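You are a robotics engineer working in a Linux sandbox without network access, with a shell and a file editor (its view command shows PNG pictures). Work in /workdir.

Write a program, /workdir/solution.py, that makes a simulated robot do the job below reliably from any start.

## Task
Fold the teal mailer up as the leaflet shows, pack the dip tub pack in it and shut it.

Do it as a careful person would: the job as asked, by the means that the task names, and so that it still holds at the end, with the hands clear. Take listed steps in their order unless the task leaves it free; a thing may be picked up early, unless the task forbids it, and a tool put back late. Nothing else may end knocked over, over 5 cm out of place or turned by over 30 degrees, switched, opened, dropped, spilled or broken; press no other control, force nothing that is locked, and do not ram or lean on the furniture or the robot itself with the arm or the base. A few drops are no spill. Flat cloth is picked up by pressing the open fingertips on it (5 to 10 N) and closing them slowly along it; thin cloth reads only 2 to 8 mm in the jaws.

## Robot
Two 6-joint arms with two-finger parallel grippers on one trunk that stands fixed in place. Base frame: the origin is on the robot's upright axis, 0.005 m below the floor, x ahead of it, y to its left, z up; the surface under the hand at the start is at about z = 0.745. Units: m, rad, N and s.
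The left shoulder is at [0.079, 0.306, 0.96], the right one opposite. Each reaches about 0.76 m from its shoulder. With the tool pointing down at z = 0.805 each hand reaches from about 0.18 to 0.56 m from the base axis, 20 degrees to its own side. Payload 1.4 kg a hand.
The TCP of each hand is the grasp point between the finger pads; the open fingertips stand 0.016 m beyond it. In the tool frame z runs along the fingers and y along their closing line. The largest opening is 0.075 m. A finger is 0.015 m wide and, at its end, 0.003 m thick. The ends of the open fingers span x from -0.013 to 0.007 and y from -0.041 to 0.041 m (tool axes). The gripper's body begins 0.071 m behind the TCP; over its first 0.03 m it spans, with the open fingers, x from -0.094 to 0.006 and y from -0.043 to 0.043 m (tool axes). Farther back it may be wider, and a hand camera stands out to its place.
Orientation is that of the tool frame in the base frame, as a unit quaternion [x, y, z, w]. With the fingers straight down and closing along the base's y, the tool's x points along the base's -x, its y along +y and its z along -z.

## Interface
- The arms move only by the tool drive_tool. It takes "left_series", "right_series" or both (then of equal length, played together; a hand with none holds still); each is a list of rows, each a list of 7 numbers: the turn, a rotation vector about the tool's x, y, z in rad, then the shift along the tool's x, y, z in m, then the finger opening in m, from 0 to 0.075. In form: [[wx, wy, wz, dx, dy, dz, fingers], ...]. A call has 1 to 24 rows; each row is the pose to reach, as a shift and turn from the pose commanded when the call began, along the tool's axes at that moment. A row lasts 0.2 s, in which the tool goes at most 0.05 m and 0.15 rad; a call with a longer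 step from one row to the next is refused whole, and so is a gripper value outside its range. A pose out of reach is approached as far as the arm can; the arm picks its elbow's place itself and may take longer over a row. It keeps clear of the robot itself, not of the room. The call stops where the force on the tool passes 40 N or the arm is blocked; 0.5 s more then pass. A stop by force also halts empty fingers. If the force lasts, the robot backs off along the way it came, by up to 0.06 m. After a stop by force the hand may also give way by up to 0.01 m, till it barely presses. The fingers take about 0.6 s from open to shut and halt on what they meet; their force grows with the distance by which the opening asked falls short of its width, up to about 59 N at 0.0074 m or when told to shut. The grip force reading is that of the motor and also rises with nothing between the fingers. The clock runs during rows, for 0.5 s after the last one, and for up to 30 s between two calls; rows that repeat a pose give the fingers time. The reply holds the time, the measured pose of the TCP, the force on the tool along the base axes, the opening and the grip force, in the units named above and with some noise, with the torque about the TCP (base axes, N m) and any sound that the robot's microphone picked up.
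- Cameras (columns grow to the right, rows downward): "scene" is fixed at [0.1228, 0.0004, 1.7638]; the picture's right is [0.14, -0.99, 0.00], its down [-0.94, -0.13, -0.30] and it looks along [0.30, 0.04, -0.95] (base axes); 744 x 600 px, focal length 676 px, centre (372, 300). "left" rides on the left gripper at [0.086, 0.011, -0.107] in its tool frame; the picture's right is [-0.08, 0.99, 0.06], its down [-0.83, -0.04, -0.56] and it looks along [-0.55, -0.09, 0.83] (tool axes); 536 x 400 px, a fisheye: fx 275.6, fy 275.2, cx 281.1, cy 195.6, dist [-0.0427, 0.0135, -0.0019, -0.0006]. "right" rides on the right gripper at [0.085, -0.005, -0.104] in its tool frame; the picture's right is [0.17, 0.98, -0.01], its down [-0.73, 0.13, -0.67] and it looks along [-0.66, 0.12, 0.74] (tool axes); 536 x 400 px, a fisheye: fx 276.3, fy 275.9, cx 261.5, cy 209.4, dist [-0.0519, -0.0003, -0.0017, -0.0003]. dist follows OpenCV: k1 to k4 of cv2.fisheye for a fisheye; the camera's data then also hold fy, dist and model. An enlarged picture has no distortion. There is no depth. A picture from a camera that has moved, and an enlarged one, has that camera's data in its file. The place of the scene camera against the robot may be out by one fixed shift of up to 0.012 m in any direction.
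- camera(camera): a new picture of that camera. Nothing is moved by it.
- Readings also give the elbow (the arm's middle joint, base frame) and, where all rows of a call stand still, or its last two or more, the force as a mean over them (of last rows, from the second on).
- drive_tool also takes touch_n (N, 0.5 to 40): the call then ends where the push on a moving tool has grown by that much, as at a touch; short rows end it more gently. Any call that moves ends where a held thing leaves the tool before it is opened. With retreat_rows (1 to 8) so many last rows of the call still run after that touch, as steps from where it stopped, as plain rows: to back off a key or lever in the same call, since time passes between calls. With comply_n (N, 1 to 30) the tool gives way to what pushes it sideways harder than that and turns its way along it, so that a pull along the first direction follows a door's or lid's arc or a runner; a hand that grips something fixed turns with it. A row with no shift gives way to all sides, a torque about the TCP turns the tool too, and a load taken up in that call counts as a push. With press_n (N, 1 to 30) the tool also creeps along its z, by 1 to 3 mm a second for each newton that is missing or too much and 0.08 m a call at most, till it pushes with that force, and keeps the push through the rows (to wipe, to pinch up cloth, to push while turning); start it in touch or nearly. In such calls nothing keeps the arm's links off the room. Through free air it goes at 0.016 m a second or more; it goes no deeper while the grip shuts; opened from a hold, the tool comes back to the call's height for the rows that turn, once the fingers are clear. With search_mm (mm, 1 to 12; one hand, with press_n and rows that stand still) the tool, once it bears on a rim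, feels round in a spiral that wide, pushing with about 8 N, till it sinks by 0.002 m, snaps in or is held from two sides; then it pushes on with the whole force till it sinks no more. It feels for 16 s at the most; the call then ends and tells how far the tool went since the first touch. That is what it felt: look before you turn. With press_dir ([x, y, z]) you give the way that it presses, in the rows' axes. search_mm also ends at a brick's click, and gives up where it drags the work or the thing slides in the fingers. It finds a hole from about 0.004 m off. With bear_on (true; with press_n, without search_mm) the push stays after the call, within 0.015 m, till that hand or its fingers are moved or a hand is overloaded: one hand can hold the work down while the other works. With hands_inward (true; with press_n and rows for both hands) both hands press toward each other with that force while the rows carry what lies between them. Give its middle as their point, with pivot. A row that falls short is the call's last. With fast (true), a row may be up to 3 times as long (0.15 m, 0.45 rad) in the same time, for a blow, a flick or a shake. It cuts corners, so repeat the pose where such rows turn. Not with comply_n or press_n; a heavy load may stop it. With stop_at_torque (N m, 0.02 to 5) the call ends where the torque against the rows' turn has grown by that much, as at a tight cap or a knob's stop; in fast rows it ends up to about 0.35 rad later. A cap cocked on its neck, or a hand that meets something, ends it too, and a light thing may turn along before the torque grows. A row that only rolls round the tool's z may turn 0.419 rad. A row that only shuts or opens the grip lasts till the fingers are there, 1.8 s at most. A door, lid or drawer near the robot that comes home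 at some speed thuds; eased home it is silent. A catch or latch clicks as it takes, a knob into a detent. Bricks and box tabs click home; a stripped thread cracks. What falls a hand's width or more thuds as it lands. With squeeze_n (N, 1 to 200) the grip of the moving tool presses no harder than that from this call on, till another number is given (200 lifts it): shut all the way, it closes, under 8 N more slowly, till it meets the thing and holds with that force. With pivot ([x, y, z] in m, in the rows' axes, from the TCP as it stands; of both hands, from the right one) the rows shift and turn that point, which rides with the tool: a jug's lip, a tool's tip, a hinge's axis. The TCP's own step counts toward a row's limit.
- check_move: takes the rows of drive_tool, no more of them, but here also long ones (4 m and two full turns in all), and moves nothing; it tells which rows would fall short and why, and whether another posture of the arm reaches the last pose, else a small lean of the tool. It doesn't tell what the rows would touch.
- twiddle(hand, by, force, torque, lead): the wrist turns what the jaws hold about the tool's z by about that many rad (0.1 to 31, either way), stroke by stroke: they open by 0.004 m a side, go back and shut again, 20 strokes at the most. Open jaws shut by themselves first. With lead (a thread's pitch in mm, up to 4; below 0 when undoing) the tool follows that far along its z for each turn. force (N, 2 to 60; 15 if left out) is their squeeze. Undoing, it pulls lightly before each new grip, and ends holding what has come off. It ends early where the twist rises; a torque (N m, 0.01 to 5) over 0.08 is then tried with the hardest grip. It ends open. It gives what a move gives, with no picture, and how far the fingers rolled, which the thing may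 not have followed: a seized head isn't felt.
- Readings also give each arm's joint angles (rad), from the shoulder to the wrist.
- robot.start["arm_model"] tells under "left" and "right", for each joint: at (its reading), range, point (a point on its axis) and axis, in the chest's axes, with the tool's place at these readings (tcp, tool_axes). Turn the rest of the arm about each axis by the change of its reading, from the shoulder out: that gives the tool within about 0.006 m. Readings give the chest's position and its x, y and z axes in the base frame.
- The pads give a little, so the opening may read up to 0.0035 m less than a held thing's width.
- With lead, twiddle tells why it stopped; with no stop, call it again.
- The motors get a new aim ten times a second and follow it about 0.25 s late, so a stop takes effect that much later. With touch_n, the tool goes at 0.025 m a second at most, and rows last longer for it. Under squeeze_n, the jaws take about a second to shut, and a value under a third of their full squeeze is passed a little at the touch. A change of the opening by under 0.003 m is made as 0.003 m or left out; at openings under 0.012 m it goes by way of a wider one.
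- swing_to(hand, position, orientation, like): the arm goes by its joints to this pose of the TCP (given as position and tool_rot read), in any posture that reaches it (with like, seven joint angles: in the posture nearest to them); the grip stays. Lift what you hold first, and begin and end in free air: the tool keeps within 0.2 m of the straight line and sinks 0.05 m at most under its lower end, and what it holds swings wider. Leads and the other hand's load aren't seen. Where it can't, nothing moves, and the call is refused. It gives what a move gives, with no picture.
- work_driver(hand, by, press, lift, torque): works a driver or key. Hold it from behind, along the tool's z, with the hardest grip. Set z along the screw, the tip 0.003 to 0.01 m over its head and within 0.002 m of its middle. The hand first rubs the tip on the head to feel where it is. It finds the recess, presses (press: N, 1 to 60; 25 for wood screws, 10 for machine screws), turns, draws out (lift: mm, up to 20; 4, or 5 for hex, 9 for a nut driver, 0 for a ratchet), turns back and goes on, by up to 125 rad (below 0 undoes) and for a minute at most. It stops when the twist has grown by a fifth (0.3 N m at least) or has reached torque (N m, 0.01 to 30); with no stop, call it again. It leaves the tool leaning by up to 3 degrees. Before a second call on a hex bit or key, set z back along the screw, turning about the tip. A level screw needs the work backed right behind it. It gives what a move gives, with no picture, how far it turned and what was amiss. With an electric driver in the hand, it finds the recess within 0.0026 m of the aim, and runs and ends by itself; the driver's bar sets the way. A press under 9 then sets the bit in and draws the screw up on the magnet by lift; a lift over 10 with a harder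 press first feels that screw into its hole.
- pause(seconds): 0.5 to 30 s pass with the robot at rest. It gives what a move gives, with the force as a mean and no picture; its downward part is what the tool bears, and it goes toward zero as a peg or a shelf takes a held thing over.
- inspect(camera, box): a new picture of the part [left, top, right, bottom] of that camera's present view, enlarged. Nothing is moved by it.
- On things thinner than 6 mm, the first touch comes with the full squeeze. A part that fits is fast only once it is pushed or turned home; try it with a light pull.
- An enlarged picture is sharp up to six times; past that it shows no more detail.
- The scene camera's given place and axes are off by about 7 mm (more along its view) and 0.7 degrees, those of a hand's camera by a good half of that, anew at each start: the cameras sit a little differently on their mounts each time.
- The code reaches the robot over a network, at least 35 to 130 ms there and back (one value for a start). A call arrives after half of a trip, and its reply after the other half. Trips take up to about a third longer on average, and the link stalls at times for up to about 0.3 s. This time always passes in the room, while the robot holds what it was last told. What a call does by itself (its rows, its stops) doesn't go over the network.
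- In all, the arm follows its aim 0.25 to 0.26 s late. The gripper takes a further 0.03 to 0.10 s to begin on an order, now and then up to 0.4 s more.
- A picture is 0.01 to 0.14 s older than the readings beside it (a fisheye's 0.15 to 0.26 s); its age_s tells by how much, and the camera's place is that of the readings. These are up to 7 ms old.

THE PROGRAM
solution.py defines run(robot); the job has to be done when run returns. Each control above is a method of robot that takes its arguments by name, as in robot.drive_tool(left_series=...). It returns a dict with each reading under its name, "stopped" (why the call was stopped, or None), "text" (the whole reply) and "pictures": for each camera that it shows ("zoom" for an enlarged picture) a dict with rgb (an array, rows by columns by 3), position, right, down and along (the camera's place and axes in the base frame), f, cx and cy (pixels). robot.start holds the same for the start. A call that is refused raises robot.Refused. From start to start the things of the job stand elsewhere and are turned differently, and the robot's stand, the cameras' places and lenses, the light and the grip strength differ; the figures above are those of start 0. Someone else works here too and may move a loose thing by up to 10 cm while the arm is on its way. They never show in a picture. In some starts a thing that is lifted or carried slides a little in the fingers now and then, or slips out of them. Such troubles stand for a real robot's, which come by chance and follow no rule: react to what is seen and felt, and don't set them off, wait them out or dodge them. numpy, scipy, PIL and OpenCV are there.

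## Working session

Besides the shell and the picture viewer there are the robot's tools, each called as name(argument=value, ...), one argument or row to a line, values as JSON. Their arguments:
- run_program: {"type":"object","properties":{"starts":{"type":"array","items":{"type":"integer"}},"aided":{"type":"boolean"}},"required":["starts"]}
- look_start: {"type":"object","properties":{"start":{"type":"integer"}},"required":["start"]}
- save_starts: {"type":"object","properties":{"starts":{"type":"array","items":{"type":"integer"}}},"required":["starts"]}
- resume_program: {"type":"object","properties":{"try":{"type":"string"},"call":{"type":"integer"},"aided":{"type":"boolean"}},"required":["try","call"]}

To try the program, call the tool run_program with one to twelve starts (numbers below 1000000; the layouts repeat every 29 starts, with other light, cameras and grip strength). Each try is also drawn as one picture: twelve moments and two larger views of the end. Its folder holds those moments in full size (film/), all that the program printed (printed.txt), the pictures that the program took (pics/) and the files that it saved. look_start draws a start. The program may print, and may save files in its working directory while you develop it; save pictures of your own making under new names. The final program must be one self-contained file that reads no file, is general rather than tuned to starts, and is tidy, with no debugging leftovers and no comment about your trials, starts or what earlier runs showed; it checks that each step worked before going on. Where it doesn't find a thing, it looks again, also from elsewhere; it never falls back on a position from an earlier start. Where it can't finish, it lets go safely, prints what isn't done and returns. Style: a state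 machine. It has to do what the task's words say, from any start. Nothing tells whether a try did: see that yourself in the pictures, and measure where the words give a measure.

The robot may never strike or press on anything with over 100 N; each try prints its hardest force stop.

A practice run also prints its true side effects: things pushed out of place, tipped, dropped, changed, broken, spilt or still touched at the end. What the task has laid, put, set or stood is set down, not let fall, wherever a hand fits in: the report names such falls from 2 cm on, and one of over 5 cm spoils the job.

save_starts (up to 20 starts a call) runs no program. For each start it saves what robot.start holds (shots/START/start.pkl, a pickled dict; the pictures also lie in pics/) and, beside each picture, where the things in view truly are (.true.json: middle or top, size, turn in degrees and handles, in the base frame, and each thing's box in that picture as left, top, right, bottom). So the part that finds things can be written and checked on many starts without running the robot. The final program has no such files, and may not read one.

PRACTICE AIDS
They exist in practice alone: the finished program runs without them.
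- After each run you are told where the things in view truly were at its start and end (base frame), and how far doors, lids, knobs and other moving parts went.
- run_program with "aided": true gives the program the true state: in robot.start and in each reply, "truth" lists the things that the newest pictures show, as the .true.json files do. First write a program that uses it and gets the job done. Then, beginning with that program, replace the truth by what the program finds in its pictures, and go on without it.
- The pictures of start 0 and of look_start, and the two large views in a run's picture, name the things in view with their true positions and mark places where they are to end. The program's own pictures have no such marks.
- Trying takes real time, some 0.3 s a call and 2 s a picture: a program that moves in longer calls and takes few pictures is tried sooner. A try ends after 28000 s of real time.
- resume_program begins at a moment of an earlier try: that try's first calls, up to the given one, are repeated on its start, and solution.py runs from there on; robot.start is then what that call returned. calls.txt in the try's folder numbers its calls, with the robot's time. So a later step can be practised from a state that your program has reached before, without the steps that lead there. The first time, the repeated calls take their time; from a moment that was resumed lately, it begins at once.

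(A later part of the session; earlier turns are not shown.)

run_program(
  starts=[24,11,21,22,3,6],
  aided=true,
)

```text
start 24: the program ran to its end; ended at 858 s after 650 calls; force stops 0; side effects: none; picture: runs/085_start24/film.png
truly, at the start (base frame, m): teal mailer middle [0.44, 0.063, 0.739], turned -103.0 degrees; dip tub pack middle [0.388, -0.281, 0.758], turned 33.0 degrees; teal mailer inside top [0.445, 0.062, 0.74], turned -103.0 degrees; teal mailer right inner wall middle [0.397, -0.129, 0.739], turned to 0.0 degrees (shut 90.0, open 0.0); teal mailer right wall top middle [0.404, -0.098, 0.739], turned to 0.0 degrees (shut 90.0, open 0.0); teal mailer right outer wall middle [0.411, -0.066, 0.739], turned to -0.0 degrees (shut 90.0, open 0.0); teal mailer right front ear middle [0.329, -0.04, 0.739], turned to -0.0 degrees (shut 90.0, open 0.0); teal mailer right back ear middle [0.496, -0.078, 0.739], turned to 0.0 degrees (shut 90.0, open 0.0); teal mailer right lid wing middle [0.584, -0.085, 0.739], turned to 0.0 degrees (shut 90.0, open 0.0); teal mailer front wall middle [0.356, 0.082, 0.739], turned to 0.0 degrees (shut 90.0, open 0.0); teal mailer back wall middle [0.525, 0.044, 0.739], turned to -0.0 degrees (shut 90.0, open 0.0); teal mailer left inner wall middle [0.484, 0.255, 0.739], turned to 0.0 degrees (shut 90.0, open 0.0); teal mailer left front ear middle [0.385, 0.204, 0.739], turned to -0.0 degrees (shut 90.0, open 0.0); teal mailer left wall top middle [0.477, 0.224, 0.739], turned to 0.0 degrees (shut 90.0, open 0.0); teal mailer lid middle [0.608, 0.025, 0.739], turned to -0.0 degrees (shut 90.0, open 0.0); teal mailer left outer wall middle [0.47, 0.193, 0.739], turned to -0.0 degrees (shut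 90.0, open 0.0)
truly, at the end (base frame, m): teal mailer middle [0.446, -0.005, 0.739], turned -93.0 degrees; teal mailer inside top [0.45, -0.005, 0.74], turned -93.0 degrees
truly, parts that move: teal mailer right inner wall turns from 90 (shut) to 0 (open) degrees: 0 at the start, 0 to 111.3 on the way, 99.4 at the end; teal mailer right wall top turns from 90 (shut) to 0 (open) degrees: 0 at the start, 0 to 99.7 on the way, 79.8 at the end; teal mailer right outer wall turns from 90 (shut) to 0 (open) degrees: -0 at the start, -0.3 to 90.5 on the way, 89.6 at the end; teal mailer right front ear turns from 90 (shut) to 0 (open) degrees: -0 at the start, -0 to 164.3 on the way, 89.5 at the end; teal mailer right back ear turns from 90 (shut) to 0 (open) degrees: 0 at the start, -0.2 to 153.7 on the way, 89.5 at the end; teal mailer right lid wing turns from 90 (shut) to 0 (open) degrees: 0 at the start, 0 to 165.1 on the way, 98.1 at the end; teal mailer front wall turns from 90 (shut) to 0 (open) degrees: 0 at the start, -5.2 to 109 on the way, 89.4 at the end; teal mailer back wall turns from 90 (shut) to 0 (open) degrees: -0 at the start, -0 to 135 on the way, 91 at the end
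The mailer is folded, packed and shut.

start 11: the program ran to its end; ended at 686 s after 545 calls; force stops 0; side effects: tub mailer right side is still touched; tub mailer right inner is still touched; tub mailer left side is still touched; tub mailer left inner is still touched; picture: runs/085_start11/film.png
truly, at the start (base frame, m): teal mailer middle [0.269, 0.107, 0.732], turned -89.0 degrees; dip tub pack middle [0.363, -0.185, 0.751], turned 174.0 degrees; teal mailer inside top [0.273, 0.107, 0.734], turned -89.0 degrees; teal mailer right inner wall middle [0.274, -0.097, 0.732], turned to 0.0 degrees (shut 90.0, open 0.0); teal mailer right wall top middle [0.273, -0.062, 0.732], turned to 0.0 degrees (shut 90.0, open 0.0); teal mailer right outer wall middle [0.272, -0.027, 0.732], turned to -0.0 degrees (shut 90.0, open 0.0); teal mailer right back ear middle [0.358, -0.013, 0.732], turned to 0.0 degrees (shut 90.0, open 0.0); teal mailer back wall middle [0.356, 0.109, 0.732], turned to -0.0 degrees (shut 90.0, open 0.0); teal mailer left back ear middle [0.351, 0.232, 0.732], turned to 0.0 degrees (shut 90.0, open 0.0); teal mailer left outer wall middle [0.265, 0.241, 0.732], turned to -0.0 degrees (shut 90.0, open 0.0); teal mailer right front ear middle [0.186, -0.017, 0.732], turned to -0.0 degrees (shut 90.0, open 0.0); teal mailer front wall middle [0.181, 0.105, 0.732], turned to -0.0 degrees (shut 90.0, open 0.0); teal mailer right lid wing middle [0.445, -0.002, 0.732], turned to 0.0 degrees (shut 90.0, open 0.0); teal mailer left wall top middle [0.264, 0.276, 0.732], turned to 0.0 degrees (shut 90.0, open 0.0); teal mailer lid middle [0.442, 0.111, 0.732], turned to -0.0 degrees (shut 90.0, open 0.0); teal mailer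 left front ear middle [0.18, 0.227, 0.732], turned to -0.0 degrees (shut 90.0, open 0.0)
truly, at the end (base frame, m): teal mailer middle [0.396, -0.006, 0.732], turned -92.0 degrees; dip tub pack middle [0.56, -0.191, 0.751], turned -171.0 degrees; teal mailer inside top [0.4, -0.007, 0.734], turned -92.0 degrees; teal mailer left inner wall middle [0.399, 0.088, 0.766], turned to 99.3 degrees (shut 90.0, open 0.0); teal mailer left outer wall middle [0.4, 0.095, 0.764], turned to 90.3 degrees (shut 90.0, open 0.0); teal mailer right outer wall middle [0.392, -0.108, 0.764], turned to 90.4 degrees (shut 90.0, open 0.0); teal mailer right inner wall middle [0.392, -0.101, 0.766], turned to 102.9 degrees (shut 90.0, open 0.0); teal mailer left front ear middle [0.368, 0.093, 0.763], turned to 89.8 degrees (shut 90.0, open 0.0); teal mailer right front ear middle [0.36, -0.103, 0.763], turned to 90.0 degrees (shut 90.0, open 0.0); teal mailer left wall top middle [0.4, 0.091, 0.797], turned to 81.1 degrees (shut 90.0, open 0.0); teal mailer right wall top middle [0.392, -0.104, 0.797], turned to 77.4 degrees (shut 90.0, open 0.0); teal mailer left lid wing middle [0.457, 0.105, 0.851], turned to -0.2 degrees (shut 90.0, open 0.0); teal mailer front wall middle [0.34, -0.004, 0.764], turned to 88.9 degrees (shut 90.0, open 0.0); teal mailer back wall middle [0.451, -0.009, 0.764], turned to 89.7 degrees (shut 90.0, open 0.0); teal mailer right lid wing middle [0.448, -0.123, 0.851], turned to 0.3 degrees (shut 90.0, open 0.0); teal mailer lid middle [0.452, -0.009, 0.85], turned to -1.0 degrees (shut 90.0, open 0.0)
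truly, parts that move: teal mailer right inner wall turns from 90 (shut) to 0 (open) degrees: 0 at the start, -0.7 to 111.7 on the way, 102.9 at the end; teal mailer right wall top turns from 90 (shut) to 0 (open) degrees: 0 at the start, -1.4 to 99.7 on the way, 77.4 at the end; teal mailer right outer wall turns from 90 (shut) to 0 (open) degrees: -0 at the start, -0.5 to 90.4 on the way, 90.4 at the end; teal mailer right back ear turns from 90 (shut) to 0 (open) degrees: 0 at the start, -0.3 to 152 on the way, 89.5 at the end; teal mailer back wall turns from 90 (shut) to 0 (open) degrees: -0 at the start, -0 to 135.7 on the way, 89.7 at the end; teal mailer left back ear turns from 90 (shut) to 0 (open) degrees: 0 at the start, -0.1 to 163.5 on the way, 89.7 at the end; teal mailer left outer wall turns from 90 (shut) to 0 (open) degrees: -0 at the start, -0.4 to 90.5 on the way, 90.3 at the end; teal mailer right front ear turns from 90 (shut) to 0 (open) degrees: -0 at the start, -0 to 164.3 on the way, 90 at the end
roll_side: the tabs of the right wall do not click
roll_side: the tabs of the right wall do not click
HALT failed roll_side_right

start 21: the program ran to its end; ended at 945 s after 746 calls; force stops 0; side effects: none; picture: runs/085_start21/film.png
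truly, at the start (base frame, m): teal mailer middle [0.449, 0.167, 0.739], turned -114.0 degrees; dip tub pack middle [0.448, -0.139, 0.757], turned -4.0 degrees; teal mailer inside top [0.453, 0.165, 0.74], turned -114.0 degrees; teal mailer left front ear middle [0.415, 0.31, 0.739], turned to -0.0 degrees (shut 90.0, open 0.0); teal mailer front wall middle [0.366, 0.203, 0.739], turned to 0.0 degrees (shut 90.0, open 0.0); teal mailer left outer wall middle [0.499, 0.282, 0.739], turned to -0.0 degrees (shut 90.0, open 0.0); teal mailer left wall top middle [0.513, 0.313, 0.739], turned to 0.0 degrees (shut 90.0, open 0.0); teal mailer left inner wall middle [0.526, 0.344, 0.739], turned to 0.0 degrees (shut 90.0, open 0.0); teal mailer right front ear middle [0.32, 0.094, 0.739], turned to -0.0 degrees (shut 90.0, open 0.0); teal mailer left back ear middle [0.577, 0.239, 0.739], turned to 0.0 degrees (shut 90.0, open 0.0); teal mailer back wall middle [0.532, 0.13, 0.739], turned to -0.0 degrees (shut 90.0, open 0.0); teal mailer right outer wall middle [0.398, 0.051, 0.739], turned to -0.0 degrees (shut 90.0, open 0.0); teal mailer right wall top middle [0.385, 0.02, 0.739], turned to 0.0 degrees (shut 90.0, open 0.0); teal mailer right back ear middle [0.483, 0.023, 0.739], turned to 0.0 degrees (shut 90.0, open 0.0); teal mailer right inner wall middle [0.371, -0.01, 0.739], turned to 0.0 degrees (shut 90.0, open 0.0); teal mailer left lid wing middle [0.656, 0.192, 0.739], turned to 0.0 degrees (shut 90.0, open 0.0)
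truly, at the end (base frame, m): teal mailer middle [0.443, -0.018, 0.739], turned -96.0 degrees; dip tub pack middle [0.446, -0.006, 0.76], turned 80.0 degrees; teal mailer inside top [0.448, -0.018, 0.74], turned -96.0 degrees
truly, parts that move: teal mailer left front ear turns from 90 (shut) to 0 (open) degrees: -0 at the start, -0 to 166 on the way, 89.5 at the end; teal mailer front wall turns from 90 (shut) to 0 (open) degrees: 0 at the start, -3.2 to 109.5 on the way, 89.5 at the end; teal mailer left outer wall turns from 90 (shut) to 0 (open) degrees: -0 at the start, -0.4 to 90.6 on the way, 89.6 at the end; teal mailer left wall top turns from 90 (shut) to 0 (open) degrees: 0 at the start, 0 to 98.8 on the way, 80.2 at the end; teal mailer left inner wall turns from 90 (shut) to 0 (open) degrees: 0 at the start, 0 to 111.4 on the way, 99 at the end; teal mailer right front ear turns from 90 (shut) to 0 (open) degrees: -0 at the start, -0 to 163.8 on the way, 89.5 at the end; teal mailer left back ear turns from 90 (shut) to 0 (open) degrees: 0 at the start, -0.1 to 155.4 on the way, 89.5 at the end; teal mailer back wall turns from 90 (shut) to 0 (open) degrees: -0 at the start, -0 to 135.3 on the way, 90.1 at the end
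Not done: fold_wing left

start 22: the program ran to its end; ended at 101 s after 68 calls; force stops 0; side effects: none; picture: runs/085_start22/film.png
truly, at the start (base frame, m): teal mailer middle [0.342, 0.318, 0.74], turned -140.0 degrees; dip tub pack middle [0.33, 0.029, 0.759], turned -80.0 degrees; teal mailer inside top [0.345, 0.315, 0.742], turned -140.0 degrees; teal mailer right lid wing middle [0.37, 0.125, 0.74], turned to 0.0 degrees (shut 90.0, open 0.0); teal mailer right back ear middle [0.307, 0.181, 0.74], turned to 0.0 degrees (shut 90.0, open 0.0); teal mailer right outer wall middle [0.249, 0.239, 0.74], turned to -0.0 degrees (shut 90.0, open 0.0); teal mailer right front ear middle [0.202, 0.306, 0.74], turned to -0.0 degrees (shut 90.0, open 0.0); teal mailer right wall top middle [0.225, 0.22, 0.74], turned to 0.0 degrees (shut 90.0, open 0.0); teal mailer front wall middle [0.289, 0.381, 0.74], turned to 0.0 degrees (shut 90.0, open 0.0); teal mailer right inner wall middle [0.202, 0.2, 0.74], turned to 0.0 degrees (shut 90.0, open 0.0); teal mailer back wall middle [0.396, 0.254, 0.74], turned to -0.0 degrees (shut 90.0, open 0.0); teal mailer lid middle [0.448, 0.192, 0.74], turned to -0.0 degrees (shut 90.0, open 0.0); teal mailer left front ear middle [0.377, 0.454, 0.74], turned to -0.0 degrees (shut 90.0, open 0.0); teal mailer tuck flap middle [0.498, 0.132, 0.74], turned to -0.0 degrees (shut 90.0, open 0.0); teal mailer left outer wall middle [0.435, 0.396, 0.74], turned to -0.0 degrees (shut 90.0, open 0.0); teal mailer left back ear middle [0.483, 0.329, 0.74], turned to 0.0 degrees (shut 90.0, open 0.0)
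truly, at the end (base frame, m): teal mailer middle [0.342, 0.318, 0.74], turned -140.0 degrees; dip tub pack middle [0.33, 0.029, 0.759], turned -80.0 degrees; teal mailer inside top [0.345, 0.315, 0.742], turned -140.0 degrees; teal mailer right front ear middle [0.202, 0.306, 0.74], turned to -0.0 degrees (shut 90.0, open 0.0); teal mailer front wall middle [0.289, 0.381, 0.74], turned to 0.0 degrees (shut 90.0, open 0.0); teal mailer left front ear middle [0.377, 0.454, 0.74], turned to -0.0 degrees (shut 90.0, open 0.0); teal mailer right outer wall middle [0.249, 0.239, 0.74], turned to -0.0 degrees (shut 90.0, open 0.0); teal mailer right wall top middle [0.225, 0.22, 0.74], turned to 0.0 degrees (shut 90.0, open 0.0); teal mailer right inner wall middle [0.202, 0.2, 0.74], turned to 0.0 degrees (shut 90.0, open 0.0)
truly, parts that move: teal mailer right lid wing turns from 90 (shut) to 0 (open) degrees: 0 at the start, 0 to 0 on the way, 0 at the end; teal mailer right back ear turns from 90 (shut) to 0 (open) degrees: 0 at the start, 0 to 0 on the way, 0 at the end; teal mailer right outer wall turns from 90 (shut) to 0 (open) degrees: -0 at the start, -0 to -0 on the way, -0 at the end; teal mailer right front ear turns from 90 (shut) to 0 (open) degrees: -0 at the start, -0 to -0 on the way, -0 at the end; teal mailer right wall top turns from 90 (shut) to 0 (open) degrees: 0 at the start, 0 to 0 on the way, 0 at the end; teal mailer front wall turns from 90 (shut) to 0 (open) degrees: 0 at the start, 0 to 0 on the way, 0 at the end; teal mailer right inner wall turns from 90 (shut) to 0 (open) degrees: 0 at the start, 0 to 0 on the way, 0 at the end; teal mailer back wall turns from 90 (shut) to 0 (open) degrees: -0 at the start, -0 to -0 on the way, -0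 at the end
park_pack: the robot is in its own way
find_pack: the robot is in its own way
HALT failed find_pack

start 3: the program ran to its end; ended at 963 s after 739 calls; force stops 0; side effects: tub mailer lid is still touched; picture: runs/085_start3/film.png
truly, at the start (base frame, m): teal mailer middle [0.477, 0.074, 0.737], turned -62.0 degrees; dip tub pack middle [0.674, -0.263, 0.756], turned -84.0 degrees; teal mailer inside top [0.481, 0.076, 0.739], turned -62.0 degrees; teal mailer left front ear middle [0.342, 0.14, 0.737], turned to -0.0 degrees (shut 90.0, open 0.0); teal mailer left wall top middle [0.397, 0.223, 0.737], turned to 0.0 degrees (shut 90.0, open 0.0); teal mailer left outer wall middle [0.414, 0.192, 0.737], turned to -0.0 degrees (shut 90.0, open 0.0); teal mailer left inner wall middle [0.38, 0.254, 0.737], turned to 0.0 degrees (shut 90.0, open 0.0); teal mailer front wall middle [0.399, 0.032, 0.737], turned to 0.0 degrees (shut 90.0, open 0.0); teal mailer left back ear middle [0.496, 0.224, 0.737], turned to 0.0 degrees (shut 90.0, open 0.0); teal mailer back wall middle [0.556, 0.117, 0.737], turned to -0.0 degrees (shut 90.0, open 0.0); teal mailer right front ear middle [0.458, -0.075, 0.737], turned to -0.0 degrees (shut 90.0, open 0.0); teal mailer left lid wing middle [0.58, 0.259, 0.737], turned to 0.0 degrees (shut 90.0, open 0.0); teal mailer right outer wall middle [0.541, -0.043, 0.737], turned to -0.0 degrees (shut 90.0, open 0.0); teal mailer lid middle [0.633, 0.159, 0.737], turned to -0.0 degrees (shut 90.0, open 0.0); teal mailer right wall top middle [0.558, -0.074, 0.737], turned to 0.0 degrees (shut 90.0, open 0.0); teal mailer right back ear middle [0.613, 0.009, 0.737], turned to 0.0 degrees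 (shut 90.0, open 0.0)
truly, at the end (base frame, m): teal mailer middle [0.483, -0.174, 0.737], turned -75.0 degrees; teal mailer left outer wall middle [0.457, -0.076, 0.77], turned to 89.7 degrees (shut 90.0, open 0.0); teal mailer left inner wall middle [0.459, -0.083, 0.771], turned to 98.8 degrees (shut 90.0, open 0.0); teal mailer left wall top middle [0.458, -0.079, 0.803], turned to 80.5 degrees (shut 90.0, open 0.0); teal mailer left lid wing middle [0.456, -0.091, 0.797], turned to 96.2 degrees (shut 90.0, open 0.0); teal mailer front wall middle [0.429, -0.189, 0.769], turned to 90.5 degrees (shut 90.0, open 0.0); teal mailer tuck flap middle [0.412, -0.193, 0.822], turned to 50.1 degrees (shut 90.0, open 0.0); teal mailer lid middle [0.486, -0.173, 0.82], turned to 70.3 degrees (shut 90.0, open 0.0); teal mailer back wall middle [0.538, -0.159, 0.77], turned to 91.1 degrees (shut 90.0, open 0.0); teal mailer right lid wing middle [0.501, -0.259, 0.797], turned to 96.9 degrees (shut 90.0, open 0.0); teal mailer right front ear middle [0.478, -0.276, 0.768], turned to 89.5 degrees (shut 90.0, open 0.0); teal mailer right inner wall middle [0.508, -0.264, 0.771], turned to 98.4 degrees (shut 90.0, open 0.0); teal mailer right wall top middle [0.509, -0.268, 0.803], turned to 80.9 degrees (shut 90.0, open 0.0); teal mailer right outer wall middle [0.51, -0.271, 0.77], turned to 89.6 degrees (shut 90.0, open 0.0)
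truly, parts that move: teal mailer left front ear turns from 90 (shut) to 0 (open) degrees: -0 at the start, -0 to 163.6 on the way, 89.5 at the end; teal mailer left wall top turns from 90 (shut) to 0 (open) degrees: 0 at the start, 0 to 99.3 on the way, 80.5 at the end; teal mailer left outer wall turns from 90 (shut) to 0 (open) degrees: -0 at the start, -0.6 to 90.5 on the way, 89.7 at the end; teal mailer left inner wall turns from 90 (shut) to 0 (open) degrees: 0 at the start, 0 to 110.9 on the way, 98.8 at the end; teal mailer front wall turns from 90 (shut) to 0 (open) degrees: 0 at the start, -5.8 to 108.5 on the way, 90.5 at the end; teal mailer left back ear turns from 90 (shut) to 0 (open) degrees: 0 at the start, -0.1 to 158.5 on the way, 89.5 at the end; teal mailer back wall turns from 90 (shut) to 0 (open) degrees: -0 at the start, -0 to 135 on the way, 91.1 at the end; teal mailer right front ear turns from 90 (shut) to 0 (open) degrees: -0 at the start, -0.6 to 164.1 on the way, 89.5 at the end
fold_wing: the left hand has no front wall
fold_wing: the left hand has no front wall
HALT failed fold_wing_right

start 6: the program ran to its end; ended at 202 s after 142 calls; force stops 0; side effects: none; picture: runs/085_start6/film.png
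truly, at the start (base frame, m): teal mailer middle [0.303, 0.027, 0.744], turned -128.0 degrees; dip tub pack middle [0.323, -0.253, 0.762], turned 135.0 degrees; teal mailer inside top [0.306, 0.024, 0.745], turned -128.0 degrees; teal mailer front wall middle [0.238, 0.077, 0.744], turned to 0.0 degrees (shut 90.0, open 0.0); teal mailer left front ear middle [0.309, 0.166, 0.744], turned to -0.0 degrees (shut 90.0, open 0.0); teal mailer right front ear middle [0.169, -0.013, 0.744], turned to -0.0 degrees (shut 90.0, open 0.0); teal mailer left outer wall middle [0.376, 0.121, 0.744], turned to -0.0 degrees (shut 90.0, open 0.0); teal mailer right outer wall middle [0.23, -0.068, 0.744], turned to -0.0 degrees (shut 90.0, open 0.0); teal mailer back wall middle [0.368, -0.024, 0.744], turned to -0.0 degrees (shut 90.0, open 0.0); teal mailer left wall top middle [0.395, 0.145, 0.744], turned to 0.0 degrees (shut 90.0, open 0.0); teal mailer right wall top middle [0.211, -0.091, 0.744], turned to 0.0 degrees (shut 90.0, open 0.0); teal mailer left back ear middle [0.437, 0.067, 0.744], turned to 0.0 degrees (shut 90.0, open 0.0); teal mailer left inner wall middle [0.413, 0.169, 0.744], turned to 0.0 degrees (shut 90.0, open 0.0); teal mailer right back ear middle [0.298, -0.113, 0.744], turned to 0.0 degrees (shut 90.0, open 0.0); teal mailer right inner wall middle [0.193, -0.115, 0.744], turned to 0.0 degrees (shut 90.0, open 0.0); teal mailer lid middle [0.432, -0.073, 0.744], turned to -0.0 degrees (shut 90.0, open 0.0)
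truly, at the end (base frame, m): teal mailer middle [0.304, 0.068, 0.744], turned -100.0 degrees; dip tub pack middle [0.509, -0.26, 0.762], turned -91.0 degrees; teal mailer inside top [0.308, 0.068, 0.745], turned -100.0 degrees; teal mailer left inner wall middle [0.334, 0.245, 0.744], turned to -0.0 degrees (shut 90.0, open 0.0); teal mailer left front ear middle [0.243, 0.194, 0.744], turned to 0.0 degrees (shut 90.0, open 0.0); teal mailer left wall top middle [0.329, 0.216, 0.744], turned to 0.2 degrees (shut 90.0, open 0.0); teal mailer left outer wall middle [0.324, 0.186, 0.744], turned to 0.0 degrees (shut 90.0, open 0.0)
truly, parts that move: teal mailer front wall turns from 90 (shut) to 0 (open) degrees: 0 at the start, 0 to 0 on the way, 0 at the end; teal mailer left front ear turns from 90 (shut) to 0 (open) degrees: -0 at the start, -0 to -0 on the way, 0 at the end; teal mailer right front ear turns from 90 (shut) to 0 (open) degrees: -0 at the start, -0 to -0 on the way, 0 at the end; teal mailer left outer wall turns from 90 (shut) to 0 (open) degrees: -0 at the start, -0 to -0 on the way, 0 at the end; teal mailer right outer wall turns from 90 (shut) to 0 (open) degrees: -0 at the start, -0 to -0 on the way, 0 at the end; teal mailer back wall turns from 90 (shut) to 0 (open) degrees: -0 at the start, -0 to -0 on the way, 0 at the end; teal mailer left wall top turns from 90 (shut) to 0 (open) degrees: 0 at the start, 0 to 0.2 on the way, 0.2 at the end; teal mailer right wall top turns from 90 (shut) to 0 (open) degrees: 0 at the start, 0 to 0 on the way, -0 at the end
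Not done: align
```

```bash
cd /workdir && ls src && wc -l src/*
```

```text
a_base.py
b_arm.py
c_model.py
d_see.py
e_bench.py
f_blank.py
g_sides.py
h_pack.py
i_lid.py
j_job.py
z_dbg.py
   74 src/a_base.py
  289 src/b_arm.py
  120 src/c_model.py
  351 src/d_see.py
  139 src/e_bench.py
  192 src/f_blank.py
  157 src/g_sides.py
   94 src/h_pack.py
   86 src/i_lid.py
   82 src/j_job.py
  104 src/z_dbg.py
 1688 total
```

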